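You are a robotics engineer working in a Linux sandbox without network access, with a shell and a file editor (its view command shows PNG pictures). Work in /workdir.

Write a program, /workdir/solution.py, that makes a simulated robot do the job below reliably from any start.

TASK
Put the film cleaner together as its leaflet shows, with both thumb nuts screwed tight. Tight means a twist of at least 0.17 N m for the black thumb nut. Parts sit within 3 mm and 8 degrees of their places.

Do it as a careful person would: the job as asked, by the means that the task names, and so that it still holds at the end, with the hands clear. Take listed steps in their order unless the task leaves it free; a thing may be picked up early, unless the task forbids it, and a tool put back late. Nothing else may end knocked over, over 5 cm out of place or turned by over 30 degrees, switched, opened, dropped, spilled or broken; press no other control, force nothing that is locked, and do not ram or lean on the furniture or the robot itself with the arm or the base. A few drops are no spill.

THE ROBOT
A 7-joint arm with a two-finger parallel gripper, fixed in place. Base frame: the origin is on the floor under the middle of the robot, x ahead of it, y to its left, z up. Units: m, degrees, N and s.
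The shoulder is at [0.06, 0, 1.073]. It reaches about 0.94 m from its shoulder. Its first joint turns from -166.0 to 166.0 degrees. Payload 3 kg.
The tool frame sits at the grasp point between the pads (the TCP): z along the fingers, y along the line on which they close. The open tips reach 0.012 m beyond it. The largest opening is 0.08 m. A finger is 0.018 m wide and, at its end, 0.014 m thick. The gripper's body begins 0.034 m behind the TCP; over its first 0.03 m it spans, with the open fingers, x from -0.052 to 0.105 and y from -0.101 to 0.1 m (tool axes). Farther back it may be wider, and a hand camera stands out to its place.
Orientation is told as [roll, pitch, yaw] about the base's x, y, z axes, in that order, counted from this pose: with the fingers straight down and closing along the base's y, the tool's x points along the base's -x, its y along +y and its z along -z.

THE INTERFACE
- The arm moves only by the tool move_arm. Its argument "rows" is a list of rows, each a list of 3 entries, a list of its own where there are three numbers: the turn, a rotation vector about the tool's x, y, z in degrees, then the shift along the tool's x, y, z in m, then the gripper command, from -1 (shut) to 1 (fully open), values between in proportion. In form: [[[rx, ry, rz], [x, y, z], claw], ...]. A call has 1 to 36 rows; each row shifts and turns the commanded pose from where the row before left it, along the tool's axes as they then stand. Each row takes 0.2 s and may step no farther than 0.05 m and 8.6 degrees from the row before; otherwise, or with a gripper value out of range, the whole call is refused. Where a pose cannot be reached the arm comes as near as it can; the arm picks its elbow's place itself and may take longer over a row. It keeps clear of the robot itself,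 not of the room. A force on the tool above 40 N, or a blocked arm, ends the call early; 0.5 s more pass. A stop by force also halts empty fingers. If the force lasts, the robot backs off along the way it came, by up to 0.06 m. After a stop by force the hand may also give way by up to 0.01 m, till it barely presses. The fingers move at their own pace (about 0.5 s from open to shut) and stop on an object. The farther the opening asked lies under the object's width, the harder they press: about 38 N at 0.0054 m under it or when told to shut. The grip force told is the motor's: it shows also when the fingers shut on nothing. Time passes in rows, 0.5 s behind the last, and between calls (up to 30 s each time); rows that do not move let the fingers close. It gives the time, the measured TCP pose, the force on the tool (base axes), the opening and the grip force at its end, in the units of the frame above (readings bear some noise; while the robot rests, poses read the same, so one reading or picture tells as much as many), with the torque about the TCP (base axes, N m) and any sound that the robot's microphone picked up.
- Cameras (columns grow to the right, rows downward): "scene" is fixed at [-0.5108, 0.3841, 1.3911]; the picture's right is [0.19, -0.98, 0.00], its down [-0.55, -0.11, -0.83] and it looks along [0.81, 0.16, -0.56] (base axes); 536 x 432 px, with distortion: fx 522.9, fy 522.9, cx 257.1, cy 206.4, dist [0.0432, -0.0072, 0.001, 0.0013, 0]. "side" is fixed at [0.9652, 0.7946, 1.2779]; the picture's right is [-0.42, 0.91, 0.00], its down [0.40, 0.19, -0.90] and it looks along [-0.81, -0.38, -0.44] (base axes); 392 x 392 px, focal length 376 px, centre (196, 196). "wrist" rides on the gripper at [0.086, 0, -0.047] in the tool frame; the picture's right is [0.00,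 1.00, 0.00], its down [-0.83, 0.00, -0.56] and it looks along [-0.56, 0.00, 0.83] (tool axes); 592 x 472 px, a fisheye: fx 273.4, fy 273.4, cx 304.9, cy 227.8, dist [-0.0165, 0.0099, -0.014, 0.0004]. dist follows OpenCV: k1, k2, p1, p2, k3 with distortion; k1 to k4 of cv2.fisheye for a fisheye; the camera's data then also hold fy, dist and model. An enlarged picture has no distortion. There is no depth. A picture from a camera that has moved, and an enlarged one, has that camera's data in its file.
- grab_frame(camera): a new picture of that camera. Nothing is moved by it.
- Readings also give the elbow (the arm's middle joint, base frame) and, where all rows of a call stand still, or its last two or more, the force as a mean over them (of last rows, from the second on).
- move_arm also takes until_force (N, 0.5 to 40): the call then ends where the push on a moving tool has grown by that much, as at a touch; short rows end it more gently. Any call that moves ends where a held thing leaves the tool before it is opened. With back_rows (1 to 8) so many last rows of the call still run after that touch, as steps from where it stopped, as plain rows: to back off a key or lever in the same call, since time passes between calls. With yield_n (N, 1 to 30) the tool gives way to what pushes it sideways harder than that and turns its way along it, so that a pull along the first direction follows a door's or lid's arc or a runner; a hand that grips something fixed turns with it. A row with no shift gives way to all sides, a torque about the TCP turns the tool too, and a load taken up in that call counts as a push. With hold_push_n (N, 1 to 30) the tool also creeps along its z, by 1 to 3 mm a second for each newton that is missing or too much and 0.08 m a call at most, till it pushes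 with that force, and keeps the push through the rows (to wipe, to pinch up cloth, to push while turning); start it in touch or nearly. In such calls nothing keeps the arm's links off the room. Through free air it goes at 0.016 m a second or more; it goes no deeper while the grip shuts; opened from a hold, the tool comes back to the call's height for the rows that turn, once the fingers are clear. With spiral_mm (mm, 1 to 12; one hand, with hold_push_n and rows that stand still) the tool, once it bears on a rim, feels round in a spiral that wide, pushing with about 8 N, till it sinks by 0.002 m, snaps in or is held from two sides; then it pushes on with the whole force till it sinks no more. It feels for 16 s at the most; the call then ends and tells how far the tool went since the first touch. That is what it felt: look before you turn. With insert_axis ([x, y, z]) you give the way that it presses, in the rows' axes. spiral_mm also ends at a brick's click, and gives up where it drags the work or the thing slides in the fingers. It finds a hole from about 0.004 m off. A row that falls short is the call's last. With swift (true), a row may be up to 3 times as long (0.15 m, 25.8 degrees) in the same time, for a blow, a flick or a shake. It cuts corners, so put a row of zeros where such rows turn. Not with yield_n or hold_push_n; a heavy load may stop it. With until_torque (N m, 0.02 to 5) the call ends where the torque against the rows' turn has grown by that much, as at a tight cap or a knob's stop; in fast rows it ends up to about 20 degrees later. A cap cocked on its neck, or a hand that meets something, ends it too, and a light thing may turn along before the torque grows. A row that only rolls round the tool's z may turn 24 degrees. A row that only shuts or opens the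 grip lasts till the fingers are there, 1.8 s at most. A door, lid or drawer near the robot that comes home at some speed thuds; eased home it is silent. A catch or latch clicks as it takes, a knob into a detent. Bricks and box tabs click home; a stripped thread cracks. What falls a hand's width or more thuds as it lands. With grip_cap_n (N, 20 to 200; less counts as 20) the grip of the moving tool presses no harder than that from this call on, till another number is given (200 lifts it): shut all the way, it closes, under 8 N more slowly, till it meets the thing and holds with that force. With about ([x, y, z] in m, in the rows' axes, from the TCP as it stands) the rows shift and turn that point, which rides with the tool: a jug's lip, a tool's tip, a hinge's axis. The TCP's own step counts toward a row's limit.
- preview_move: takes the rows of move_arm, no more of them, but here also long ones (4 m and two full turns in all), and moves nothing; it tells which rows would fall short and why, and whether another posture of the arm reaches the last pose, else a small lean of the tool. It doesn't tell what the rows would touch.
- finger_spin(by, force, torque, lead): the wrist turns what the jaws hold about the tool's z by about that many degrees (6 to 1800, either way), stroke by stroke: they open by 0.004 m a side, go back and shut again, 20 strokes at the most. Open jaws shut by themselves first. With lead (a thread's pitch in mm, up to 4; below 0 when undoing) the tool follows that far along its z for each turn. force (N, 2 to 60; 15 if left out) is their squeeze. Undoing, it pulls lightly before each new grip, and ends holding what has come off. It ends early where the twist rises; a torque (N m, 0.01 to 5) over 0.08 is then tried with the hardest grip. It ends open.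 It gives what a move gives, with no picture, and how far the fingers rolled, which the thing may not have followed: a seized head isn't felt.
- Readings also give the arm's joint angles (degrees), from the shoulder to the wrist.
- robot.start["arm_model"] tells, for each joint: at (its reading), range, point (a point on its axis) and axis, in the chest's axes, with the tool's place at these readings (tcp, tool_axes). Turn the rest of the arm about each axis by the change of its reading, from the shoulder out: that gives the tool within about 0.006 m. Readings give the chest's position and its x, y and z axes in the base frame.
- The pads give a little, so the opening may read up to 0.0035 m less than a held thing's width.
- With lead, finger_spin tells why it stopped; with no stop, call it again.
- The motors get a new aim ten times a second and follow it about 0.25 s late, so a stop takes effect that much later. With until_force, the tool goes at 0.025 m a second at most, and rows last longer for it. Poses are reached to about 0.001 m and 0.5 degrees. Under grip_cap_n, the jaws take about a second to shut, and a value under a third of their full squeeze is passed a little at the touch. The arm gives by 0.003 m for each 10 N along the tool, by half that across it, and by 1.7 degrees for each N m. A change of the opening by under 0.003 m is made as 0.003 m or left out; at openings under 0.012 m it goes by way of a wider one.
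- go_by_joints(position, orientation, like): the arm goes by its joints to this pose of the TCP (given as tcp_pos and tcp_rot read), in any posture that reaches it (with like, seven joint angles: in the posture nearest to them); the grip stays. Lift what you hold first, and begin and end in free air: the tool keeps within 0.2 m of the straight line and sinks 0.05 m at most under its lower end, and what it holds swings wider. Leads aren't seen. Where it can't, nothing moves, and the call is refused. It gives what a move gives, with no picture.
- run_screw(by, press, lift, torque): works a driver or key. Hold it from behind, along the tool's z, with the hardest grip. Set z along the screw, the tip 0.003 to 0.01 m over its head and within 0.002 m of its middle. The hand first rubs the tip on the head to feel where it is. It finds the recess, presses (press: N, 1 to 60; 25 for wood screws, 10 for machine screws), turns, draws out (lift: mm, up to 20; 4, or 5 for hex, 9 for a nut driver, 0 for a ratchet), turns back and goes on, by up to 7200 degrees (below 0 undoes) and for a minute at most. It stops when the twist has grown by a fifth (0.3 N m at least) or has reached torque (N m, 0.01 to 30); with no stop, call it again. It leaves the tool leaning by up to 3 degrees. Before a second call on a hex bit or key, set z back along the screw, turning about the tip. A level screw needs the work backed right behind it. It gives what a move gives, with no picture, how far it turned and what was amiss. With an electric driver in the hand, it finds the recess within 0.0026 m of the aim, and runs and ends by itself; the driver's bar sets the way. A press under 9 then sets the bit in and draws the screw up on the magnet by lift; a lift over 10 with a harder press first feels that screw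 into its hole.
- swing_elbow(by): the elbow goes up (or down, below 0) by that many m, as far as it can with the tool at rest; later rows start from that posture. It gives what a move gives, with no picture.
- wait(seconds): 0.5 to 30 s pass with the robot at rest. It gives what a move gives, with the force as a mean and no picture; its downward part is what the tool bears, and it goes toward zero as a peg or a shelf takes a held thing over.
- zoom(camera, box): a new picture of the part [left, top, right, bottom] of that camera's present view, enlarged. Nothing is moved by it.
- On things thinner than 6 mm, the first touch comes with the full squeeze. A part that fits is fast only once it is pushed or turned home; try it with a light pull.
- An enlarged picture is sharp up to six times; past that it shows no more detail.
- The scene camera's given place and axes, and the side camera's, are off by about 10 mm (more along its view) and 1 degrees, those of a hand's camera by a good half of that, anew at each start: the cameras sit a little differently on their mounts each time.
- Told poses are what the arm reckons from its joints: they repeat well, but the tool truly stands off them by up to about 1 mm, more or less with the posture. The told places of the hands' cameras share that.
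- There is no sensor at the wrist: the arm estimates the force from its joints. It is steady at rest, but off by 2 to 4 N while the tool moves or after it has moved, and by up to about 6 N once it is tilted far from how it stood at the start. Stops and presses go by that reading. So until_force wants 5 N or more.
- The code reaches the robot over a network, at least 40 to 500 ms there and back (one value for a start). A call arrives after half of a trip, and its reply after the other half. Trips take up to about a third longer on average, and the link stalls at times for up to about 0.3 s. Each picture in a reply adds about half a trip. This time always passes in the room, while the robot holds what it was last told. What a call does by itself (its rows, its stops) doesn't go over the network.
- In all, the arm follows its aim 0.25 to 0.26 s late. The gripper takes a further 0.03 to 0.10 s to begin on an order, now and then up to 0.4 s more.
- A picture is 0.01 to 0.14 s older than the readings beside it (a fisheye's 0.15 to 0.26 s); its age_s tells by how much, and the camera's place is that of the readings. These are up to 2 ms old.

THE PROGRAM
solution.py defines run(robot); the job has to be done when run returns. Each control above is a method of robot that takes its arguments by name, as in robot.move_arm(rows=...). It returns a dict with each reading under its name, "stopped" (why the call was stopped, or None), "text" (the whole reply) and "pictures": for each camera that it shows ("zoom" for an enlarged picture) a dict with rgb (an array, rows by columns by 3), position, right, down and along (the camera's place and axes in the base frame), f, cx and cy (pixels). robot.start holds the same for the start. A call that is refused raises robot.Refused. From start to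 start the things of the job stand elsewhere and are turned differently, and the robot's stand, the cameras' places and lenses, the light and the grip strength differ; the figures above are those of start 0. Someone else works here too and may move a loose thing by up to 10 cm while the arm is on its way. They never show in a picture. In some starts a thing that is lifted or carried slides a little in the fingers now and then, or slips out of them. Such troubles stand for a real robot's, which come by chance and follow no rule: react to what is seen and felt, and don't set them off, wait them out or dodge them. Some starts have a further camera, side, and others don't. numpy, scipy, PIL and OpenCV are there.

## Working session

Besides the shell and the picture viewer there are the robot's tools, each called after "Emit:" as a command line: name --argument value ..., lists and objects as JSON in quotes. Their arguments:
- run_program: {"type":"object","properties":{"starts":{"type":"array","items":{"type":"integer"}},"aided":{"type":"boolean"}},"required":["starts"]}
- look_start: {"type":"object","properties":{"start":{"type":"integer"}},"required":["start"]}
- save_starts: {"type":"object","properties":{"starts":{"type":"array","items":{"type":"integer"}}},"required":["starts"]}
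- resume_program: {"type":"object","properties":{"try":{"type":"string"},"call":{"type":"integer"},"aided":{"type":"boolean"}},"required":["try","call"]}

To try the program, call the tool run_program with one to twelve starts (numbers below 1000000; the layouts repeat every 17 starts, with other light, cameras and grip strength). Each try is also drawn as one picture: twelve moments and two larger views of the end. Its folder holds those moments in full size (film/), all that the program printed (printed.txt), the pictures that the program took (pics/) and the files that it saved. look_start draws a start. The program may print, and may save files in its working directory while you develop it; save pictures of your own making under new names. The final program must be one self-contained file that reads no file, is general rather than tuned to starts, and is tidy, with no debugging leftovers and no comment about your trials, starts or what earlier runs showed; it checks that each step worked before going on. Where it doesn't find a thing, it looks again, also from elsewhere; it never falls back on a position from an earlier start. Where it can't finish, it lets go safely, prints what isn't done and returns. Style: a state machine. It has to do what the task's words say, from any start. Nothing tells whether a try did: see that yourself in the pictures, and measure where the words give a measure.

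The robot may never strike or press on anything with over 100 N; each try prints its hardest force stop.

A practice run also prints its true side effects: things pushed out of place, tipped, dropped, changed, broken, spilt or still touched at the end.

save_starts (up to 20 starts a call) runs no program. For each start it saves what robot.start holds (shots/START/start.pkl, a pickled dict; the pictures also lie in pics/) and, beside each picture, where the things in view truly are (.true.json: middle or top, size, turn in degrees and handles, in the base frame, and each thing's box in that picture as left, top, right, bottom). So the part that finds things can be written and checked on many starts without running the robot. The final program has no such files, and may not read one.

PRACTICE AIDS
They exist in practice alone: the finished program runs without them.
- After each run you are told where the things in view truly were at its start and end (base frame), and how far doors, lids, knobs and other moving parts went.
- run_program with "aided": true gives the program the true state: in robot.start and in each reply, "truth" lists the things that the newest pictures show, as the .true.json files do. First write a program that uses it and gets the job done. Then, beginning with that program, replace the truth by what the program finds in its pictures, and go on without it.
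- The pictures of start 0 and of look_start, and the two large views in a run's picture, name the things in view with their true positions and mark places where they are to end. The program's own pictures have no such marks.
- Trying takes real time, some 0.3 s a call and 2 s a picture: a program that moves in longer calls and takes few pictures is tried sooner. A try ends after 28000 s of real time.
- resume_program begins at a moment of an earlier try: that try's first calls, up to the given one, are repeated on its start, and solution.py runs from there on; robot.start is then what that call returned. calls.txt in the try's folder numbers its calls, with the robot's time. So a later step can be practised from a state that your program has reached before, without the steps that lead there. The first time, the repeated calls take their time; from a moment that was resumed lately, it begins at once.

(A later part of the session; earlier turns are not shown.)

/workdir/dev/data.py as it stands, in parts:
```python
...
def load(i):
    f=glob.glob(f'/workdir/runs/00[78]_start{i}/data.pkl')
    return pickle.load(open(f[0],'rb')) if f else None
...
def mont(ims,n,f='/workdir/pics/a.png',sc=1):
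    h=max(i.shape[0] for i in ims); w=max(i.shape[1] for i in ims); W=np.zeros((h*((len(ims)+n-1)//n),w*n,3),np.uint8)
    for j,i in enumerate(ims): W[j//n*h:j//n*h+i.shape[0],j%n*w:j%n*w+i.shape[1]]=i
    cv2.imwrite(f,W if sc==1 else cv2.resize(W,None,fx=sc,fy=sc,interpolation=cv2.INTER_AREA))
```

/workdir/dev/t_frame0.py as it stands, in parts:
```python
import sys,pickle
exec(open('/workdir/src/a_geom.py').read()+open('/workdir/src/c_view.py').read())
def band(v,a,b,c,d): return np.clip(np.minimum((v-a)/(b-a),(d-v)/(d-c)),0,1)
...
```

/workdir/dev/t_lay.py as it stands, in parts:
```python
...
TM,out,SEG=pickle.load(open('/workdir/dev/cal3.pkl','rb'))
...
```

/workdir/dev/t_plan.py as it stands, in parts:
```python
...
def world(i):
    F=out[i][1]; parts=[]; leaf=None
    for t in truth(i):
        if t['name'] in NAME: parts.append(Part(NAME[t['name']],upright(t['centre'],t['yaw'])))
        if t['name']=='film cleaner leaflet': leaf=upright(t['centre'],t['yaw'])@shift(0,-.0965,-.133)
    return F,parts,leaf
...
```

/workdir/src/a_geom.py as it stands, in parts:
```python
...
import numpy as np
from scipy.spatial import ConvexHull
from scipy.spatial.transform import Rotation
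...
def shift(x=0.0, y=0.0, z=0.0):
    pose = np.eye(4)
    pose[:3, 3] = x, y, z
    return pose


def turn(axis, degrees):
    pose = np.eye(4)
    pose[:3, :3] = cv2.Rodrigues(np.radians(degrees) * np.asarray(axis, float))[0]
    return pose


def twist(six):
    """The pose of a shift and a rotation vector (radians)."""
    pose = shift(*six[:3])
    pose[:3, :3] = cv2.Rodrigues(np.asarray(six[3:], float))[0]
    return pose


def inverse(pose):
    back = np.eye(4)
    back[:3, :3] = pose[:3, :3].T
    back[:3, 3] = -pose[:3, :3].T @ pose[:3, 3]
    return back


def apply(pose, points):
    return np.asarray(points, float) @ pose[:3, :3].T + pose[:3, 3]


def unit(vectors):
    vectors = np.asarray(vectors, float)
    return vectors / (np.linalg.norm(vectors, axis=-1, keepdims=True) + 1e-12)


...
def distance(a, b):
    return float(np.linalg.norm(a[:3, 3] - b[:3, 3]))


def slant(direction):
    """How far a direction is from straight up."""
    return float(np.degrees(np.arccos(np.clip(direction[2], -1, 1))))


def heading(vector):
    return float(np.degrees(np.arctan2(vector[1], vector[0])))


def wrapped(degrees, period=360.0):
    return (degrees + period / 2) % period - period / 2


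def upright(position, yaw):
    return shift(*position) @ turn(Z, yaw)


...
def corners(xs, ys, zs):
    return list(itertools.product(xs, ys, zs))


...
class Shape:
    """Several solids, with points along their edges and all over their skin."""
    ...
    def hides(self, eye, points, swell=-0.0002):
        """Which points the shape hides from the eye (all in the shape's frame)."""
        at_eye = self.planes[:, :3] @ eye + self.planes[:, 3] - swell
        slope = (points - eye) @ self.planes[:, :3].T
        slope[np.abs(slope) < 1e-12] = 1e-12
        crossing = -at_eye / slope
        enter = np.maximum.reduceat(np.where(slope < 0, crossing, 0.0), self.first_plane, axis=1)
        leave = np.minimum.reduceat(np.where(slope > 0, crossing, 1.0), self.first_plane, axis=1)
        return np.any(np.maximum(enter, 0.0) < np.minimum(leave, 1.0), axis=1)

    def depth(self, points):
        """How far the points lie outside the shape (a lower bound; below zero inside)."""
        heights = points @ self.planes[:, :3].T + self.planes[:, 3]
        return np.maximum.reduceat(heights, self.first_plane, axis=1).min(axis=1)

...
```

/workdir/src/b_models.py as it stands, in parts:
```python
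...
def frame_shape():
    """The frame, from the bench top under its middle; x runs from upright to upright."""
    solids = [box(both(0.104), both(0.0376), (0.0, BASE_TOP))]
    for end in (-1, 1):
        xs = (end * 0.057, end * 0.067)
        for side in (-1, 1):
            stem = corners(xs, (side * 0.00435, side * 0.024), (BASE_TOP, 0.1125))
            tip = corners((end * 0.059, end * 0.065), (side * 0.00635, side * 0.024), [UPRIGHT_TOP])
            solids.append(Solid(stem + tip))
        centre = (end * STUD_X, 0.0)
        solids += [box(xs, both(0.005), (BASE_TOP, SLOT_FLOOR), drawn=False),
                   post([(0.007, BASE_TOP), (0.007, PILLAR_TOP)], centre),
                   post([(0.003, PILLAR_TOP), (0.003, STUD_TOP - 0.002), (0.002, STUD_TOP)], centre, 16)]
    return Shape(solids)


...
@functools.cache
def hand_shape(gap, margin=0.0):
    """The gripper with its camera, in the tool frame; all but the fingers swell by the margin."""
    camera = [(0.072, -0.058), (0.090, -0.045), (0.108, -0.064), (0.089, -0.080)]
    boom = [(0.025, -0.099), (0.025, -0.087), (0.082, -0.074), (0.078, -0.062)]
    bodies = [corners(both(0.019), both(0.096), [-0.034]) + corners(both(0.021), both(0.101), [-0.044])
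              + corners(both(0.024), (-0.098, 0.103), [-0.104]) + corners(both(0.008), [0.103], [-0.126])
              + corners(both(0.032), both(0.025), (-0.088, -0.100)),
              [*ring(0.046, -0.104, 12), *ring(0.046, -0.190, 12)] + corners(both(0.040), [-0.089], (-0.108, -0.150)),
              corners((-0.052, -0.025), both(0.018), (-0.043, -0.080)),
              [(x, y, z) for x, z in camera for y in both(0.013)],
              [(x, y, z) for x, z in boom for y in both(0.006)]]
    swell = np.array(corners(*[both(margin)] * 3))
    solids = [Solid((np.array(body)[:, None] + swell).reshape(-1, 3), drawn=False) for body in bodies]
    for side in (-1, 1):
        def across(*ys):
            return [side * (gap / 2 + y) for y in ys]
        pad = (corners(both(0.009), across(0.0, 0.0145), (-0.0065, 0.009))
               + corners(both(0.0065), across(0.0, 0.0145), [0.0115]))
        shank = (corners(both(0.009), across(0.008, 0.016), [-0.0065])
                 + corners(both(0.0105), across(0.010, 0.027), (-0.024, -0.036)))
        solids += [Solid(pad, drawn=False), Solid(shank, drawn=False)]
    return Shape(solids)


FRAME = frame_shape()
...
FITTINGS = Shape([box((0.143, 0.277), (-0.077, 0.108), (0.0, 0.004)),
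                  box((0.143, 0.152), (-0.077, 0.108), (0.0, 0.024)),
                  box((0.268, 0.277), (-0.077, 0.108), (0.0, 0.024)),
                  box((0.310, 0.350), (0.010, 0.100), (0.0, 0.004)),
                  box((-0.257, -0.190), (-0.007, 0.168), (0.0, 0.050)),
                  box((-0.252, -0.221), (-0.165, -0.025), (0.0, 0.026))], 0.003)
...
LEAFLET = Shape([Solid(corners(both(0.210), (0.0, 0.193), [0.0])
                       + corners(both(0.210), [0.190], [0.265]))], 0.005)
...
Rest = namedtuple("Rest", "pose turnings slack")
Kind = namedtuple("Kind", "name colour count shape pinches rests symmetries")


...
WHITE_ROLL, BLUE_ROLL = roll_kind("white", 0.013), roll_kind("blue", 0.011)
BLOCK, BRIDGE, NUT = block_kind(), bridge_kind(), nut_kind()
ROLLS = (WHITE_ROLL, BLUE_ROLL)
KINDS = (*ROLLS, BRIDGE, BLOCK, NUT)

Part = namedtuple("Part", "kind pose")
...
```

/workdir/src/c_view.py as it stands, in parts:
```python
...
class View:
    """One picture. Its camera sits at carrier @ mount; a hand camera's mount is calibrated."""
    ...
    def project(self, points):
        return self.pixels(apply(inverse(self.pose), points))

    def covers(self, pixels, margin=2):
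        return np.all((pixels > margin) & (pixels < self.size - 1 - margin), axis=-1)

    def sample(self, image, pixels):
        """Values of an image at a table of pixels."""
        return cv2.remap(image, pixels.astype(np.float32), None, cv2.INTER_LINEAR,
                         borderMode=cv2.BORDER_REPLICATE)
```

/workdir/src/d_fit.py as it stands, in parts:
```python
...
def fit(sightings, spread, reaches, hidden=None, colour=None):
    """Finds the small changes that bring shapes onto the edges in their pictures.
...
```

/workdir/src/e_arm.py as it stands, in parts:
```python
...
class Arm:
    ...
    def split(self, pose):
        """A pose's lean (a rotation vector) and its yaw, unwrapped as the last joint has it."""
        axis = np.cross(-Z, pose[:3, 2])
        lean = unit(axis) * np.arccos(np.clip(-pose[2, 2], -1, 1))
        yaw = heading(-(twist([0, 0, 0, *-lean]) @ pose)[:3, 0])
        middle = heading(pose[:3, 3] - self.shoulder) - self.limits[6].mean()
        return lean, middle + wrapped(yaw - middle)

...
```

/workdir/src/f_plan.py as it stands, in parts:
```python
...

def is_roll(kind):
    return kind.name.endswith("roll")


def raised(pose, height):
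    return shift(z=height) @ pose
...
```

View /workdir/pics/a.png

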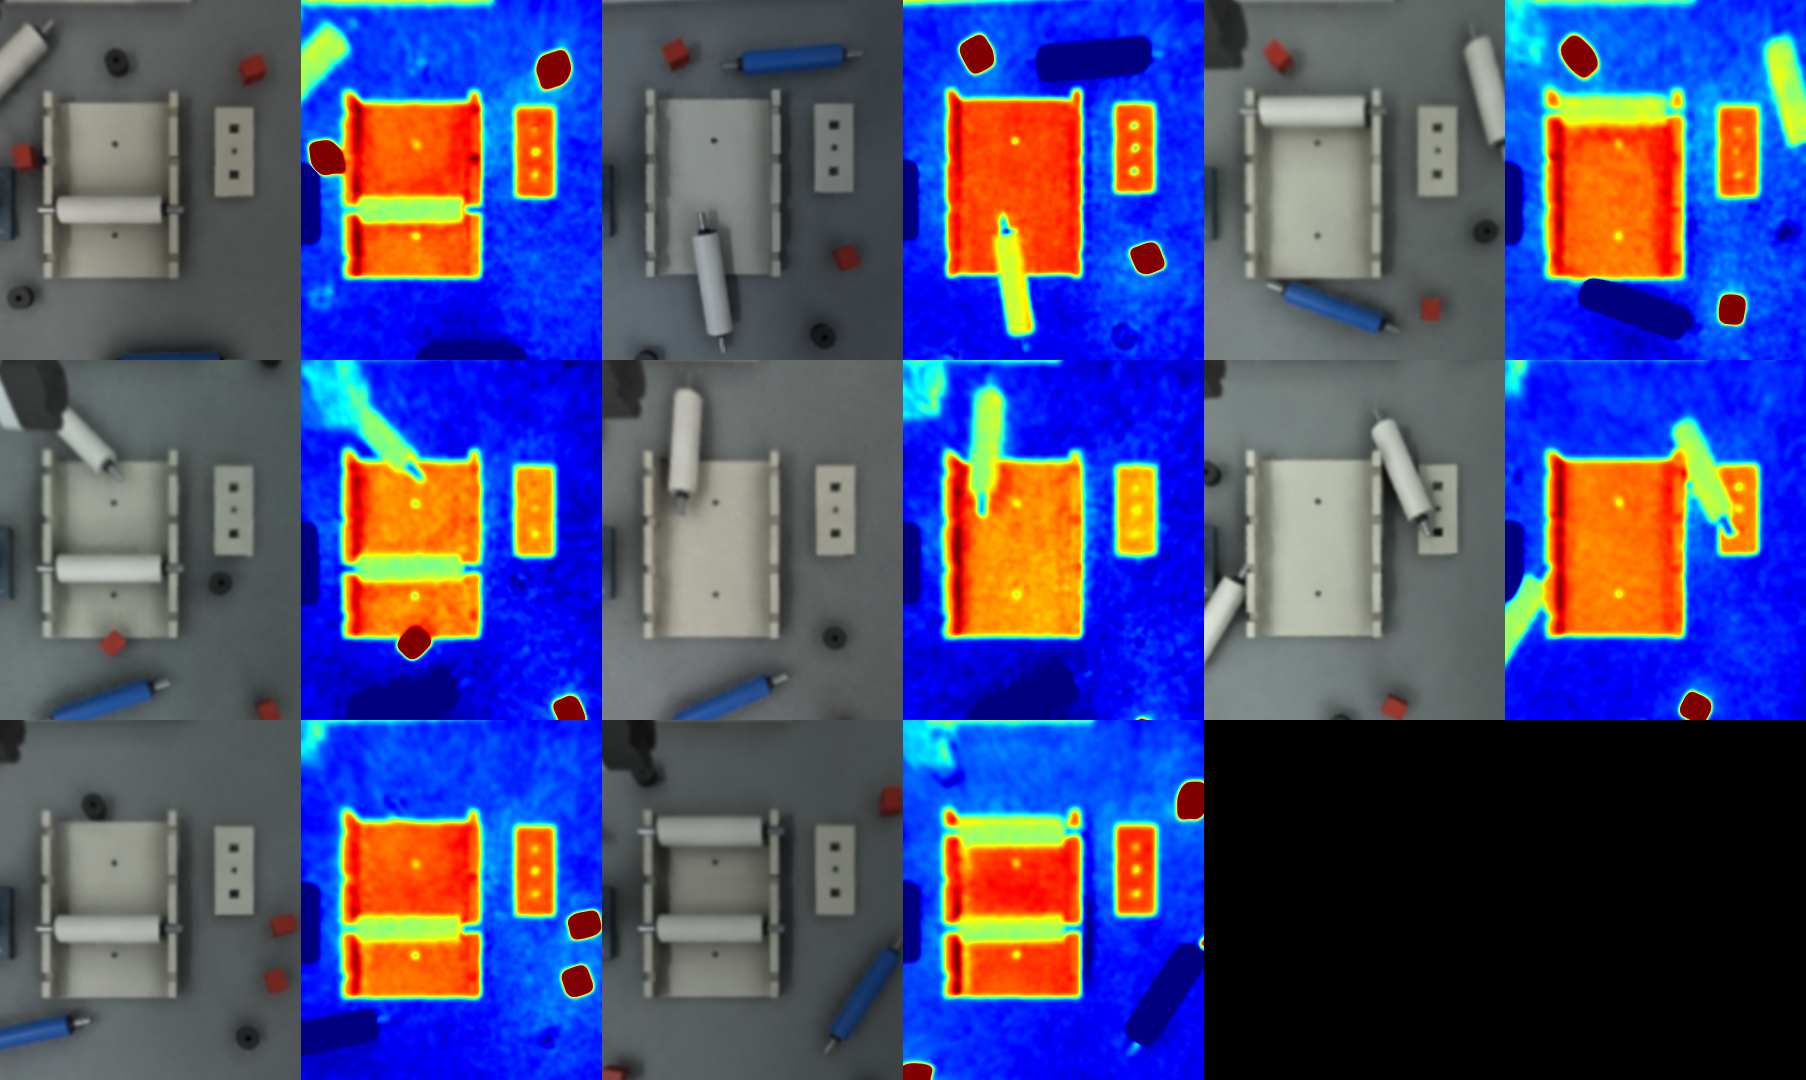

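```bash
cd /workdir && cat > dev/t_col3.py <<'EOF'
exec(open('/workdir/dev/t_plan.py').read().split("if __name__=='__main__':\n  for")[0])
for i in (0,2,9,13,16):
    F,parts,leaf=world(i); V={e['tag']:View(e['pic'],out[i][0],TM,e['gap'],white=np.zeros(3)) for e in load(i)['D']}
    print(i)
    for tg in('s0','s1','s2','c0','c0z','c1','c1z','c2','c2z'):
        v=V[tg]; s=f'  {tg:4s}'
        for P in ([0,-.07,0],[.12,-.03,0],[-.13,0,0],[.21,.02,.004]):
            uv=v.project(apply(F,np.array(P)+np.random.uniform(-.005,.005,(50,3))*[1,1,0]))
            if v.covers(uv).all():
                m=np.median(v.sample(v.log,uv[None])[0],0); s+=f' | {m.mean():.2f} {m[0]-m[2]:+.3f} {m[1]-(m[0]+m[2])/2:+.3f}'
            else: s+=' |'+' '*19
        print(s)
EOF
python dev/t_col3.py
```

```text
0
  s0   | 4.95 -0.051 +0.027 | 4.19 -1.005 +0.036 | 4.91 -0.050 +0.024 | 5.21 +0.078 +0.049
  s1   | 4.88 -0.052 +0.024 | 4.45 -1.021 +0.016 | 4.41 -0.204 +0.013 | 5.17 +0.071 +0.040
  s2   | 5.04 -0.049 +0.023 | 4.50 -1.093 +0.029 | 4.03 -0.288 +0.014 | 5.32 +0.072 +0.041
  c0   | 4.95 -0.050 +0.024 | 4.31 -1.295 +0.062 | 4.48 -0.181 +0.016 |                   
  c0z  | 4.92 -0.049 +0.023 | 4.27 -1.396 +0.103 | 4.42 -0.232 +0.022 |                   
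  c1   | 4.89 -0.054 +0.027 | 4.12 -1.021 +0.024 | 4.84 -0.053 +0.023 | 5.04 +0.085 +0.056
  c1z  | 4.89 -0.049 +0.026 | 4.07 -1.288 +0.060 | 4.86 -0.051 +0.022 | 5.03 +0.086 +0.053
  c2   | 4.97 -0.052 +0.023 | 3.82 -0.474 -0.099 | 4.94 -0.054 +0.022 | 4.39 +0.091 +0.028
  c2z  | 4.98 -0.046 +0.024 | 3.70 -0.508 -0.070 |                    | 4.48 +0.142 +0.045
2
  s0   | 4.74 -0.156 +0.016 | 4.54 -0.146 +0.013 | 4.72 -0.142 +0.013 | 4.83 -0.020 +0.040
  s1   | 4.71 -0.152 +0.013 | 4.55 -0.144 +0.012 | 4.16 -0.317 +0.004 | 4.99 -0.015 +0.030
  s2   | 4.74 -0.149 +0.011 | 4.56 -0.141 +0.011 | 4.85 -0.069 -0.013 | 4.96 -0.017 +0.031
  c0   | 4.68 -0.152 +0.013 |                    | 4.00 -0.361 +0.017 |                   
  c0z  | 4.71 -0.149 +0.014 |                    | 4.11 -0.350 +0.013 |                   
  c1   | 4.69 -0.152 +0.013 | 4.39 -0.146 +0.014 | 4.68 -0.144 +0.014 | 4.73 -0.026 +0.041
  c1z  | 4.71 -0.154 +0.014 |                    | 4.71 -0.149 +0.014 |                   
  c2   | 4.63 -0.154 +0.016 | 4.24 -0.232 +0.015 | 4.63 -0.143 +0.015 | 4.18 -0.210 +0.020
  c2z  | 4.64 -0.152 +0.013 | 4.23 -0.220 +0.015 | 4.65 -0.141 +0.012 |                   
9
  s0   | 4.69 -0.018 +0.010 | 4.38 -1.341 +0.075 | 4.64 -0.019 +0.007 | 5.15 +0.101 +0.020
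  s1   | 4.76 -0.004 +0.014 | 4.03 -0.910 -0.027 | 4.52 -0.105 +0.003 | 5.16 +0.104 +0.029
  s2   | 4.66 -0.009 +0.007 | 4.40 -1.195 +0.039 | 4.37 -0.146 +0.003 | 5.13 +0.102 +0.024
  c0   | 4.88 -0.024 +0.012 | 4.63 -1.219 +0.057 | 3.81 -0.158 +0.008 |                   
  c0z  | 4.92 -0.019 +0.010 | 4.66 -1.248 +0.067 | 4.20 -0.145 +0.007 |                   
  c1   | 4.98 -0.023 +0.009 | 4.59 -1.355 +0.093 | 4.95 -0.017 +0.012 | 5.42 +0.104 +0.025
  c1z  | 4.84 -0.022 +0.011 | 4.46 -1.418 +0.114 | 4.81 -0.014 +0.012 | 5.28 +0.100 +0.027
  c2   | 4.98 -0.016 +0.011 | 4.63 -0.380 -0.046 | 4.94 -0.014 +0.014 | 4.99 +0.050 +0.017
  c2z  | 4.92 -0.017 +0.012 | 4.49 -0.605 -0.041 |                    | 4.93 +0.062 +0.022
13
  s0   | 5.08 -0.067 +0.045 | 5.22 +0.014 +0.039 | 4.96 -0.062 +0.040 | 5.30 +0.058 +0.059
  s1   | 5.01 -0.062 +0.043 | 5.33 +0.011 +0.033 | 4.52 -0.196 +0.038 | 5.25 +0.059 +0.058
  s2   | 5.01 -0.065 +0.037 | 5.34 +0.013 +0.038 | 4.43 -0.255 +0.035 | 5.24 +0.058 +0.056
  c0   | 5.09 -0.061 +0.037 | 5.36 +0.008 +0.037 | 3.99 -0.241 +0.032 |                   
  c0z  | 5.02 -0.062 +0.037 | 5.29 +0.012 +0.040 | 4.13 -0.300 +0.034 |                   
  c1   | 5.02 -0.067 +0.042 | 5.09 +0.016 +0.042 | 4.92 -0.067 +0.040 | 5.11 +0.056 +0.061
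  c1z  | 5.02 -0.069 +0.042 | 5.08 +0.016 +0.043 | 4.91 -0.067 +0.041 |                   
  c2   | 4.96 -0.070 +0.042 | 4.47 -0.209 +0.038 | 4.88 -0.065 +0.039 | 5.03 +0.054 +0.063
  c2z  | 5.06 -0.070 +0.046 | 4.57 -0.253 +0.042 |                    | 5.16 +0.055 +0.060
16
  s0   | 4.69 -0.076 +0.032 | 4.52 -0.070 +0.029 | 4.79 -0.064 +0.030 | 4.71 +0.057 +0.050
  s1   | 4.65 -0.069 +0.025 | 4.49 -0.065 +0.027 | 4.12 -0.245 +0.018 | 4.68 +0.057 +0.051
  s2   | 4.79 -0.071 +0.026 | 4.59 -0.070 +0.028 | 4.17 -0.288 +0.020 | 4.88 +0.060 +0.051
  c0   | 4.74 -0.071 +0.027 | 4.50 -0.071 +0.029 | 4.00 -0.252 +0.019 |                   
  c0z  | 4.79 -0.071 +0.029 |                    | 3.89 -0.321 +0.030 |                   
  c1   | 4.81 -0.079 +0.031 | 4.53 -0.069 +0.031 | 4.90 -0.064 +0.028 | 4.59 +0.049 +0.057
  c1z  | 4.72 -0.074 +0.032 | 4.46 -0.075 +0.030 | 4.80 -0.065 +0.028 |                   
  c2   | 4.75 -0.077 +0.029 | 4.38 -0.217 +0.028 | 4.82 -0.064 +0.028 | 4.54 +0.049 +0.060
  c2z  | 4.84 -0.078 +0.031 | 4.46 -0.218 +0.029 |                    | 4.65 +0.049 +0.060
```

```bash
cd /workdir
cat > src/c_view.py <<'EOF'
# ---------------------------------------------------------------- pictures

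def ramp(values, start, end):
    return np.clip((values - start) / (end - start), 0, 1)


def band(values, a, b, c, d):
    return np.minimum(ramp(values, a, b), ramp(values, d, c))


def told_pose(picture):
    pose = shift(*picture["position"])
    pose[:3, :3] = Rotation.from_matrix(np.c_[picture["right"], picture["down"], picture["along"]]).as_matrix()
    return pose


class View:
    """One picture. For the hand's camera, the carrier is the tool's pose when it was taken."""

    def __init__(self, picture, camera=None, gap=0.0):
        self.f, self.centre = picture["f"], np.array([picture["cx"], picture["cy"]]) - 0.5
        self.lens, self.dist = picture.get("model"), picture.get("dist")
        self.camera, self.gap = camera, gap
        self.carrier = told_pose(picture) @ inverse(camera.told_mount if camera else np.eye(4))
        self.rgb = cv2.GaussianBlur(picture["rgb"].astype(np.float32), (0, 0), 0.8)
        self.size = np.array(self.rgb.shape[1::-1])
        self.members = {}

    @property
    def pose(self):
        return self.carrier @ self.camera.mount if self.camera else self.carrier

    @property
    def eye(self):
        return self.pose[:3, 3]

    def pixels(self, local):
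        """Where points given in the camera's axes appear."""
        x, y, z = np.moveaxis(local, -1, 0)
        if self.lens == "fisheye":
            radius = np.hypot(x, y) + 1e-12
            angle = np.arctan2(radius, z)
            scale = angle * np.polyval([*self.dist[::-1], 1], angle ** 2) / radius
            scale = np.where(angle < 1.02, scale, 1e3)
            return np.stack([x * scale, y * scale], -1) * self.f + self.centre
        x, y = x / np.maximum(z, 1e-6), y / np.maximum(z, 1e-6)
        if self.lens is not None:
            k1, k2, p1, p2, k3 = self.dist
            r2 = np.minimum(x * x + y * y, 1.0)
            scale = np.polyval([k3, k2, k1, 1], r2)
            x, y = (x * scale + 2 * p1 * x * y + p2 * (r2 + 2 * x * x),
                    y * scale + 2 * p2 * x * y + p1 * (r2 + 2 * y * y))
        return np.clip(np.stack([x, y], -1) * self.f + self.centre, -1e4, 1e4)

    def project(self, points):
        return self.pixels(apply(inverse(self.pose), points))

    def covers(self, pixels, margin=2):
        return np.all((pixels > margin) & (pixels < self.size - 1 - margin), axis=-1)

    def sample(self, image, pixels):
        """Values of an image at a table of pixels."""
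        return cv2.remap(image, pixels.astype(np.float32), None, cv2.INTER_LINEAR,
                         borderMode=cv2.BORDER_REPLICATE)

    def lookup(self, image, pixels):
        """Values of an image at a list of pixels."""
        columns, rows = np.moveaxis(np.clip(np.round(pixels), 0, self.size - 1).astype(int), -1, 0)
        return image[rows, columns]

    @functools.cached_property
    def tones(self):
        """Each pixel's tint and lightness, as logarithms over those of the bare bench."""
        log = np.log(self.rgb + 8)
        light = log.mean(axis=2)
        tint = log - light[..., None]
        if self.camera is None or self.camera.bench is None:
            grey = (np.abs(tint).max(axis=2) < 0.2) & (self.rgb.min(axis=2) > 30)
            return tint - np.median(tint[grey], axis=0), light - np.median(light[grey])
        tint -= self.camera.bench_tint
        pixels = self.project(self.camera.bench)
        pixels = pixels[self.covers(pixels) & (np.abs(self.lookup(tint, pixels)).max(axis=1) < 0.03)]
        if len(pixels) < 30:
            return tint, light - np.median(light)
        across, down = np.moveaxis(np.indices(self.size).T - self.centre, -1, 0) / self.f
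        basis = np.stack([np.ones_like(down), across, down, across ** 2 + down ** 2], -1)
        terms, levels = self.lookup(basis, pixels), self.lookup(light, pixels)
        shading = np.array([np.median(levels), 0.0, 0.0, 0.0])
        for width in (0.3, 0.15, 0.1):
            weighted = terms.T / (1 + ((levels - terms @ shading) / width) ** 2) ** 2 / len(levels)
            shading = np.linalg.solve(weighted @ terms + np.diag([0, 0.005, 0.005, 0.005]), weighted @ levels)
        return tint, light - (basis @ shading).astype(np.float32)

    def member(self, colour):
        """How well each pixel fits a colour, from 0 to 1."""
        if colour not in self.members:
            tint, light = self.tones
            red, green, blue = np.moveaxis(tint, -1, 0)
            warmth = cv2.GaussianBlur(red - blue, (0, 0), 1.0)
            self.members[colour] = {
                "blue": lambda: ramp(blue - red, 0.5, 0.8),
                "red": lambda: ramp(red - green, 0.35, 0.7) * ramp(green - blue, 0.7, 0.45),
                "yellow": lambda: ramp(green - blue, 0.35, 0.75) * ramp(red - green, 0.55, 0.4),
                "white": lambda: band(warmth, 0.03, 0.055, 0.095, 0.12) * ramp(light, -0.35, -0.05),
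                "black": lambda: ramp(light, -0.25, -0.55) * band(warmth, -0.18, -0.1, 0.1, 0.18),
                "paper": lambda: ramp(warmth, 0.02, 0.05) * ramp(light, 0.0, 0.2),
                "slate": lambda: band(blue - red, 0.1, 0.25, 0.6, 0.85) * band(green - red, 0.03, 0.1, 0.4, 0.6),
            }[colour]().astype(np.float32)
        return self.members[colour]


def hider(things):
    """A test for which points the hand, or one of these things, hides in a view."""
    def hidden(view, points):
        blocked = np.zeros(len(points), bool)
        hand = [(hand_shape(round(view.gap, 3), 0.001, camera=False), view.carrier)]
        for shape, pose in hand + things:
            back = inverse(pose)
            blocked |= shape.hides(apply(back, view.eye), apply(back, points))
        return blocked
    return hidden
EOF
python - <<'EOF'
import re
s=open('/workdir/src/b_models.py').read()
s=s.replace('''def hand_shape(gap, margin=0.0):
    """The gripper with its camera, in the tool frame; all but the fingers swell by the margin."""
    camera = [(0.072''','''def hand_shape(gap, margin=0.0, camera=True):
    """The gripper with its camera, in the tool frame; all but the fingers swell by the margin."""
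    housing = [(0.072''')
s=s.replace('''for x, z in camera for y''','''for x, z in housing for y''')
s=s.replace('''drawn=False) for body in bodies]''','''drawn=False)
              for body in (bodies if camera else bodies[:1])]''')
open('/workdir/src/b_models.py','w').write(s)
s=open('/workdir/src/a_geom.py').read()
s=s.replace('''        """Which points the shape hides from the eye (all in the shape's frame)."""
        at_eye = self.planes[:, :3] @ eye + self.planes[:, 3] - swell
        slope = (points - eye) @ self.planes[:, :3].T
        slope[np.abs(slope) < 1e-12] = 1e-12
        crossing = -at_eye / slope
        enter = np.maximum.reduceat(np.where(slope < 0, crossing, 0.0), self.first_plane, axis=1)
        leave = np.minimum.reduceat(np.where(slope > 0, crossing, 1.0), self.first_plane, axis=1)
        return np.any(np.maximum(enter, 0.0) < np.minimum(leave, 1.0), axis=1)
''','''        """Which points the shape hides from the eye (all in the shape's frame)."""
        rays = points - eye + 1e-12
        near, far = (self.low - swell - eye) / rays, (self.high + swell - eye) / rays
        hit = np.minimum(near, far).max(axis=1, initial=0.0) < np.maximum(near, far).min(axis=1, initial=1.0)
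        if hit.any():
            slope = rays[hit] @ self.planes[:, :3].T
            slope[np.abs(slope) < 1e-12] = 1e-12
            crossing = (swell - self.planes[:, :3] @ eye - self.planes[:, 3]) / slope
            enter = np.maximum.reduceat(np.where(slope < 0, crossing, 0.0), self.first_plane, axis=1)
            leave = np.minimum.reduceat(np.where(slope > 0, crossing, 1.0), self.first_plane, axis=1)
            hit[hit] = np.any(np.maximum(enter, 0.0) < np.minimum(leave, 1.0), axis=1)
        return hit
''')
open('/workdir/src/a_geom.py','w').write(s)
EOF
cat > dev/w.py <<'EOF'
# offline world: stored surveys with the new View/Camera
exec(open('/workdir/dev/data.py').read())
import json
TM,CAL,SEG=pickle.load(open('/workdir/dev/cal3.pkl','rb'))
NAME={'white adhesive roll':WHITE_ROLL,'blue tacky roll':BLUE_ROLL,'red pressure block':BLOCK,'yellow bridge':BRIDGE,'black thumb nut':NUT}
def truth(i):
    T={}
    for f in glob.glob(f'/workdir/shots/{i}/pics/*.true.json'):
        for t in json.load(open(f))['things']: T[(t['name'],tuple(t['centre']))]=t
    for e in load(i)['D']:
        for t in e['truth'] or []: T[(t['name'],tuple(t['centre']))]=t
    return list(T.values())
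def world(i):
    F=CAL[i][1]; parts=[]; leaf=None
    for t in truth(i):
        if t['name'] in NAME: parts.append(Part(NAME[t['name']],upright(t['centre'],t['yaw'])))
        if t['name']=='film cleaner leaflet': leaf=upright(t['centre'],t['yaw'])@shift(0,-.0965,-.133)
    return F,parts,leaf
class Cam:
    def __init__(s,i,D):
        s.told_mount=TM; s.mount=CAL[i][0].copy(); F=CAL[i][1]
        s.bench=apply(F,corners(np.arange(-.18,.40,.005),np.arange(-.2,.2,.005),[0.]))
        v=View(D['s0']['pic'],s,.08); uv=v.project(s.bench); L=np.log(v.lookup(v.rgb,uv[v.covers(uv)])+8)
        s.bench_tint=np.median(L-L.mean(1,keepdims=True),0)
def views(i):
    D={e['tag']:e for e in load(i)['D']}; c=Cam(i,D)
    return {t:View(e['pic'],c,e['gap']) for t,e in D.items()}
def colourmap(v):
    im=np.zeros(v.rgb.shape,np.float32)
    for c,k in dict(blue=(255,80,0),red=(0,0,255),yellow=(0,220,255),white=(255,255,255),black=(0,200,0)).items(): im+=v.member(c)[...,None]*k
    return np.clip(im,0,255).astype(np.uint8)
def desc(F,T):
    T=inverse(F)@T; return f'p={(T[:3,3]*1000).round()} z={T[:3,2].round(2)} cam={T[:3,0].round(2)}'
EOF
cat > dev/t_col4.py <<'EOF'
exec(open('/workdir/dev/w.py').read())
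ims=[]
for i in map(int,sys.argv[1:]):
    V=views(i); ims+=[colourmap(V[t]) for t in('s0','s1','c1')]
mont(ims,3,sc=.85)
EOF
python dev/t_col4.py 2 9 13 16
```

```text
(no output)
```

View /workdir/pics/a.png

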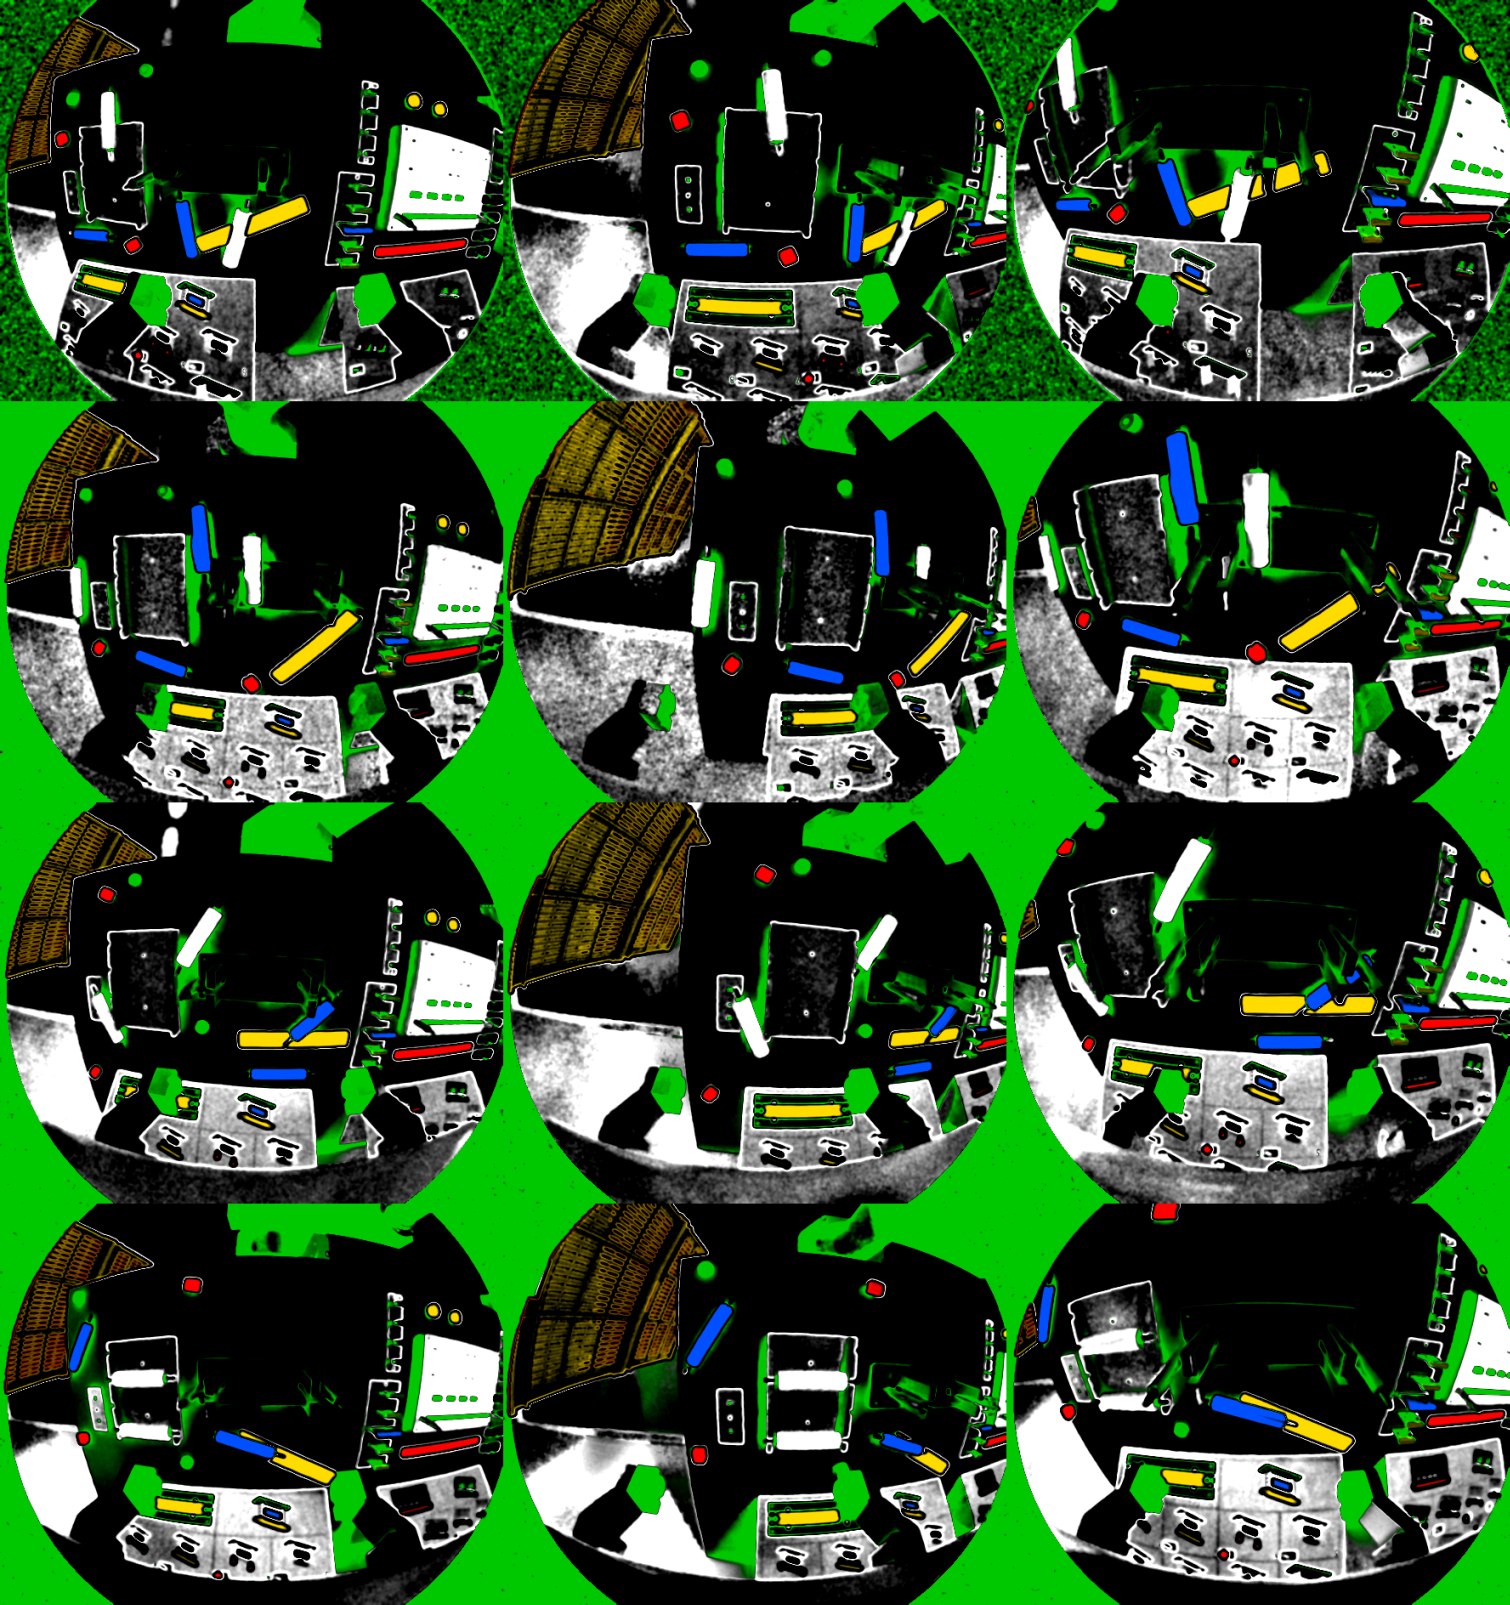

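```bash
cd /workdir && python - <<'EOF'
s=open('src/c_view.py').read()
s=s.replace('band(warmth, 0.03, 0.055, 0.095, 0.12)','band(warmth, 0.03, 0.055, 0.09, 0.115)').replace('ramp(light, -0.25, -0.55)','ramp(light, -0.25, -0.7)')
open('src/c_view.py','w').write(s)
EOF
cat > src/d_find.py <<'EOF'


# ---------------------------------------------------------------- finding things

# A part as the pictures show it, and how well they bear it out (0 to 1).
Find = namedtuple("Find", "part score")
SURE = 0.5

# Where loose parts are sought, in the frame's axes: low over the bench, and all over the frame.
VOXELS = np.vstack([corners(np.arange(-0.20, 0.46, 0.004), np.arange(-0.25, 0.38, 0.004), np.arange(0.006, 0.04, 0.005)),
                    corners(np.arange(-0.13, 0.13, 0.004), np.arange(-0.09, 0.09, 0.004), np.arange(0.041, 0.17, 0.005))])


def bodies(parts):
    return [(part.kind.shape, part.pose) for part in parts]


def filled(views, part, hidden):
    """How much of what should be seen of a part has its colour."""
    points = apply(part.pose, part.kind.core)
    values = []
    for view in views:
        pixels = view.project(points)
        values.extend(view.lookup(view.member(part.kind.colour), pixels[view.covers(pixels) & ~hidden(view, points)]))
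    return np.sum(values) / max(len(values), 0.3 * len(points))


def match(views, part, hidden, reaches, slide=0.01, tilt=0.1, swivel=0.3):
    """Moves a part from a guess to where the views show it."""
    kind, guess = part
    axes = shift(*guess[:3, 3])

    def moved(changes):
        return axes @ twist(changes) @ inverse(axes) @ guess

    sightings = [(view, kind.shape, lambda changes, back=inverse(view.pose): back @ moved(changes))
                 for view in views]
    changes, support = fit(sightings, [*np.broadcast_to(slide, 3), tilt, tilt, swivel], reaches, hidden, kind.colour)
    part = Part(kind, levelled(kind, moved(changes)))
    return Find(part, support * filled(views, part, hidden))


def levelled(kind, pose):
    """Takes out the turns that cannot be seen: a roll's about its axis, a bridge's upside down."""
    if is_roll(kind):
        pose = pose.copy()
        pose[:3, 1] = unit(np.cross(Z, pose[:3, 0]))
        pose[:3, 2] = np.cross(pose[:3, 0], pose[:3, 1])
    return pose @ turn(X, 180) if kind is BRIDGE and pose[2, 2] < 0 else pose


def long_guesses(kind, cloud):
    """Poses of a roll or the bridge along the fullest line through a cloud, and its points."""
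    half, thick = np.abs(kind.core[:, 0]).max(), kind.shape.high[1] + 0.003
    ends = cloud[np.random.default_rng(0).integers(len(cloud), size=(150, 2))]
    middles, axes = ends.mean(axis=1), unit(ends[:, 1] - ends[:, 0])
    for _ in range(4):
        offsets = cloud - middles[:, None]
        along = np.einsum("ijk,ik->ij", offsets, axes)
        near = (np.abs(along) < half + 0.02) & (np.sum(offsets ** 2, axis=2) - along ** 2 < thick ** 2)
        near = near[np.argmax(near.sum(axis=1) * (np.abs(axes[:, 2]) < 0.8))]
        middles = cloud[near].mean(axis=0, keepdims=True)
        axes = np.linalg.svd(cloud[near] - middles, full_matrices=False)[2][:1]
    low, high = np.percentile((cloud[near] - middles) @ axes[0], [1, 99])
    places = [(low + high) / 2] + ([low + half, high - half] if abs(high - low - 2 * half) > 0.012 else [])
    poses = [upright(middles[0] + place * axes[0], heading(axes[0])) @ turn(Y, slant(axes[0]) - 90) for place in places]
    return poses, near


def small_guesses(kind, cloud):
    """Upright poses of a block or nut at the densest spot of a cloud, and the points there."""
    tree = cKDTree(cloud)
    middle = cloud[np.argmax(tree.query_ball_point(cloud, 0.011, return_length=True))]
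    near = np.linalg.norm((cloud - middle) * [1, 1, 0.5], axis=1) < 0.017
    return [upright(cloud[near].mean(axis=0), yaw) for yaw in ((0, 30, 60, 90, 120, 150) if kind is BLOCK else (0,))], near


def find_parts(views, frame, fixed, seated):
    """All loose parts that the views agree on."""
    voxels = apply(frame, VOXELS)
    pixels = [view.project(voxels).astype(np.float32) for view in views]
    inside = np.array([view.covers(spots) for view, spots in zip(views, pixels)])
    found = []
    for kind in KINDS:
        wanted = kind.count - sum(part.kind is kind for part in seated)
        if not wanted:
            continue
        things = fixed + bodies(seated + [find.part for find in found])
        hidden, behind = hider(things), hider(fixed[-1:] + bodies(part for part in seated if part.kind is kind))
        votes = np.array([view.lookup(view.member(kind.colour), spots) for view, spots in zip(views, pixels)]) * inside
        likely = np.flatnonzero(votes.sum(axis=0) > 1.2)
        cloud, votes = voxels[likely], votes[:, likely]
        seen = inside[:, likely] & [~hidden(view, cloud) & ~behind(view, 2 * cloud - view.eye) for view in views]
        cloud = cloud[np.sum(votes * seen, axis=0) > np.maximum(1.2, 0.7 * seen.sum(axis=0))]
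        finds = []
        for _ in range(wanted + (8 if kind is NUT else 3)):
            if len(cloud) < 8:
                break
            guesses, near = (small_guesses if kind in SMALL else long_guesses)(kind, cloud)
            rough = max((match(views, Part(kind, pose), hidden, (0.008, 0.006, 0.004)) for pose in guesses),
                        key=lambda find: find.score)
            find = match(views, rough.part, hidden, (0.004, 0.003, 0.002))
            if DEBUG: print('    ', kind.name, len(cloud), near.sum(), (apply(inverse(frame), guesses[0][:3,3])*1000).round(), (apply(inverse(frame), find.part.pose[:3,3])*1000).round(), round(find.score,2))
            if all(distance(find.part.pose, other.part.pose) > 0.014 for other in finds):
                finds.append(find)
            if find.score > SURE:
                near |= kind.shape.depth(apply(inverse(find.part.pose), cloud)) < 0.006
            cloud = cloud[~near]
            if sum(find.score > 0.75 for find in finds) >= wanted:
                break
        found += sorted((find for find in finds if find.score > 0.25), key=lambda find: -find.score)[:wanted]
    return found
EOF
mv src/d_fit.py src/d0_fit.py; mv src/d_find.py src/d1_find.py
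python - <<'EOF'
s=open('/workdir/src/b_models.py').read()
s=s.replace('''Kind = namedtuple("Kind", "name colour count shape pinches rests symmetries")
''','''

class Kind:
    """One sort of part. The core is a cloud of points within its coloured body."""

    def __init__(self, name, colour, count, shape, pinches, rests, symmetries):
        self.name, self.colour, self.count, self.shape = name, colour, count, shape
        self.pinches, self.rests, self.symmetries = pinches, rests, symmetries
        body = Shape(shape.solids[:1], 0.003)
        middle, half = (body.high + body.low) / 2, (body.high - body.low) / 2
        self.core = middle + (body.skin - middle) * (1 - 0.0025 / half)
''')
s=s.replace('''ROLLS = (WHITE_ROLL, BLUE_ROLL)
KINDS = (*ROLLS, BRIDGE, BLOCK, NUT)''','''ROLLS, SMALL = (BLUE_ROLL, WHITE_ROLL), (BLOCK, NUT)
KINDS = (*ROLLS, BRIDGE, *SMALL)''')
open('/workdir/src/b_models.py','w').write(s)
import re
for f in('f_plan','d1_find'):
    s=open(f'/workdir/src/{f}.py').read()
    s=s.replace('''def is_roll(kind):
    return kind.name.endswith("roll")


''','')
    s=s.replace('is_roll(kind)','kind in ROLLS')
    open(f'/workdir/src/{f}.py','w').write(s)
s=open('/workdir/src/a_geom.py').read()
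s=s.replace('import ConvexHull','import ConvexHull, cKDTree')
open('/workdir/src/a_geom.py','w').write(s)
EOF
cat > dev/t_find.py <<'EOF'
exec(open('/workdir/dev/w.py').read())
DEBUG=len(sys.argv)==2
for i in map(int,sys.argv[1:]):
    V=views(i); F,parts,leaf=world(i); t0=time.time()
    found=find_parts([V[t] for t in('s0','s1','s2','c0','c2')],F,[(FRAME,F),(FITTINGS,F),(LEAFLET,leaf)],[])
    s=f'{i:2d} {time.time()-t0:.1f}s '
    for p in sorted(parts,key=lambda p:KINDS.index(p.kind)):
        c=[f for f in found if f.part.kind is p.kind and distance(f.part.pose,p.pose)<.02]
        if not c: s+=f'| {p.kind.colour[:3]} MISSED {(apply(inverse(F),p.pose[:3,3])*1000).round()}'; continue
        f=c[0]; found=[g for g in found if g is not f]
        s+=f'| {p.kind.colour[:3]} {f.score:.2f} {distance(f.part.pose,p.pose)*1000:.1f} {wrapped(heading(f.part.pose[:,0])-heading(p.pose[:,0]),30 if p.kind is NUT else 180):.0f}'
    print(s,[(f.part.kind.colour,round(f.score,2)) for f in found],flush=True)
EOF
export OMP_NUM_THREADS=1 OPENBLAS_NUM_THREADS=1; python dev/t_find.py 0 1 2 3 4 5 6 7 > /tmp/a.txt 2>&1 & python dev/t_find.py 8 9 10 11 13 14 15 16 > /tmp/b.txt 2>&1; wait; cat /tmp/a.txt /tmp/b.txt
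```

```text
 0 3.9s | blu 0.72 1.5 0| blu 0.63 2.9 -0| whi 0.63 4.6 0| whi 0.70 1.7 -0| yel 0.70 1.5 0| red 0.89 2.4 0| red 0.90 2.0 -2| bla 0.82 2.5 2| bla 0.98 2.5 1 []
 1 2.8s | blu 0.66 1.4 -0| blu 0.69 0.7 -0| whi 0.73 1.6 -0| whi 0.69 1.2 0| yel 0.84 0.8 0| red 0.92 0.9 -0| red 0.84 1.4 1| bla 0.99 1.5 -9| bla 0.82 0.5 14 []
 2 3.0s | blu 0.66 9.7 3| blu 0.71 3.9 0| whi 0.72 2.7 -1| whi 0.47 3.1 -0| yel 0.82 3.3 -1| red 0.92 4.3 -0| red 0.88 3.8 -3| bla 0.99 2.3 2| bla 0.78 2.0 -9 []
 3 4.0s | blu 0.65 2.6 -1| blu 0.69 1.5 0| whi 0.69 1.5 0| whi 0.60 1.6 0| yel 0.72 1.6 -0| red 0.86 1.4 -0| red 0.89 2.2 -1| bla MISSED [283. 128.   7.]| bla MISSED [123.  57.   7.] [('black', np.float64(0.27))]
 4 4.1s | blu 0.66 1.4 0| blu 0.64 3.4 -1| whi 0.69 1.3 -1| whi 0.75 1.1 0| yel 0.56 0.9 -0| red 0.82 2.2 -2| red 0.90 1.5 1| bla MISSED [371.  92.   7.]| bla MISSED [326. -22.   7.] []
 5 3.9s | blu 0.73 1.8 0| blu 0.66 1.9 -0| whi 0.73 3.0 0| whi 0.59 1.9 0| yel 0.73 2.6 -0| red 0.84 2.3 -1| red 0.90 2.1 -1| bla 0.96 2.5 14| bla 0.80 2.6 14 []
 6 4.6s | blu 0.65 2.4 -0| blu 0.64 3.0 0| whi 0.54 3.0 -0| whi 0.72 3.2 0| yel 0.72 3.2 0| red 0.87 3.6 1| red 0.87 2.3 -1| bla 0.95 3.0 6| bla 0.89 2.9 -1 []
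 7 3.7s | blu 0.62 5.8 6| blu 0.67 6.6 4| whi 0.65 0.9 -1| whi 0.62 1.8 0| yel 0.83 1.6 -0| red 0.88 1.7 1| red 0.87 2.3 -0| bla 0.99 2.3 3| bla 0.90 1.8 4 []
 8 3.5s | blu 0.66 1.6 -1| blu 0.69 1.5 -0| whi 0.76 1.5 0| whi 0.75 2.1 0| yel 0.58 1.2 0| red 0.91 1.9 -1| red 0.87 1.5 1| bla 1.00 1.1 10| bla 0.96 1.6 -9 []
 9 3.0s | blu 0.71 1.3 -0| blu 0.66 1.5 1| whi 0.51 0.8 -0| whi 0.54 1.5 -1| yel 0.79 1.7 -0| red 0.82 1.9 -2| red 0.88 1.3 -1| bla 0.85 1.2 -12| bla 0.58 1.4 -5 []
10 2.9s | blu 0.60 3.0 -2| blu 0.67 0.8 -0| whi 0.62 1.0 -1| whi 0.63 1.2 -0| yel 0.78 1.0 1| red 0.80 1.0 1| red 0.90 1.1 -0| bla 0.92 1.0 -14| bla 0.99 0.6 9 []
11 3.6s | blu 0.64 0.7 1| blu 0.67 1.4 -0| whi 0.75 0.9 0| whi 0.66 0.8 0| yel 0.77 1.2 0| red 0.92 0.7 -1| red 0.86 0.2 -2| bla MISSED [361. 227.   7.]| bla MISSED [ 293. -127.    7.] [('black', np.float64(0.32))]
13 4.0s | blu 0.63 1.7 1| blu 0.69 3.2 -0| whi 0.67 1.0 -0| whi 0.66 0.8 0| yel 0.75 1.3 -0| red 0.82 1.1 -2| red 0.87 1.7 1| bla 0.99 1.0 -1| bla 0.94 2.1 -13 []
14 2.8s | blu 0.70 3.2 -1| blu 0.70 1.3 -0| whi 0.75 0.7 -0| whi 0.54 0.4 -0| yel 0.79 1.4 -0| red 0.90 0.9 -1| red 0.91 1.4 -1| bla 1.00 1.2 -6| bla 0.88 0.9 -10 []
15 3.7s | blu 0.66 1.1 0| blu 0.62 4.9 6| whi 0.44 0.3 -0| whi 0.60 1.0 0| yel 0.69 2.4 0| red 0.86 0.7 -3| red 0.85 2.1 -2| bla 0.85 1.3 5| bla 0.67 1.5 14 []
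16 4.0s | blu 0.68 0.9 -0| blu 0.68 1.4 0| whi 0.71 1.2 0| whi 0.68 1.4 -0| yel 0.63 1.7 0| red 0.85 1.7 -0| red 0.85 2.1 2| bla 0.96 2.3 10| bla 0.96 1.3 -5 []
```

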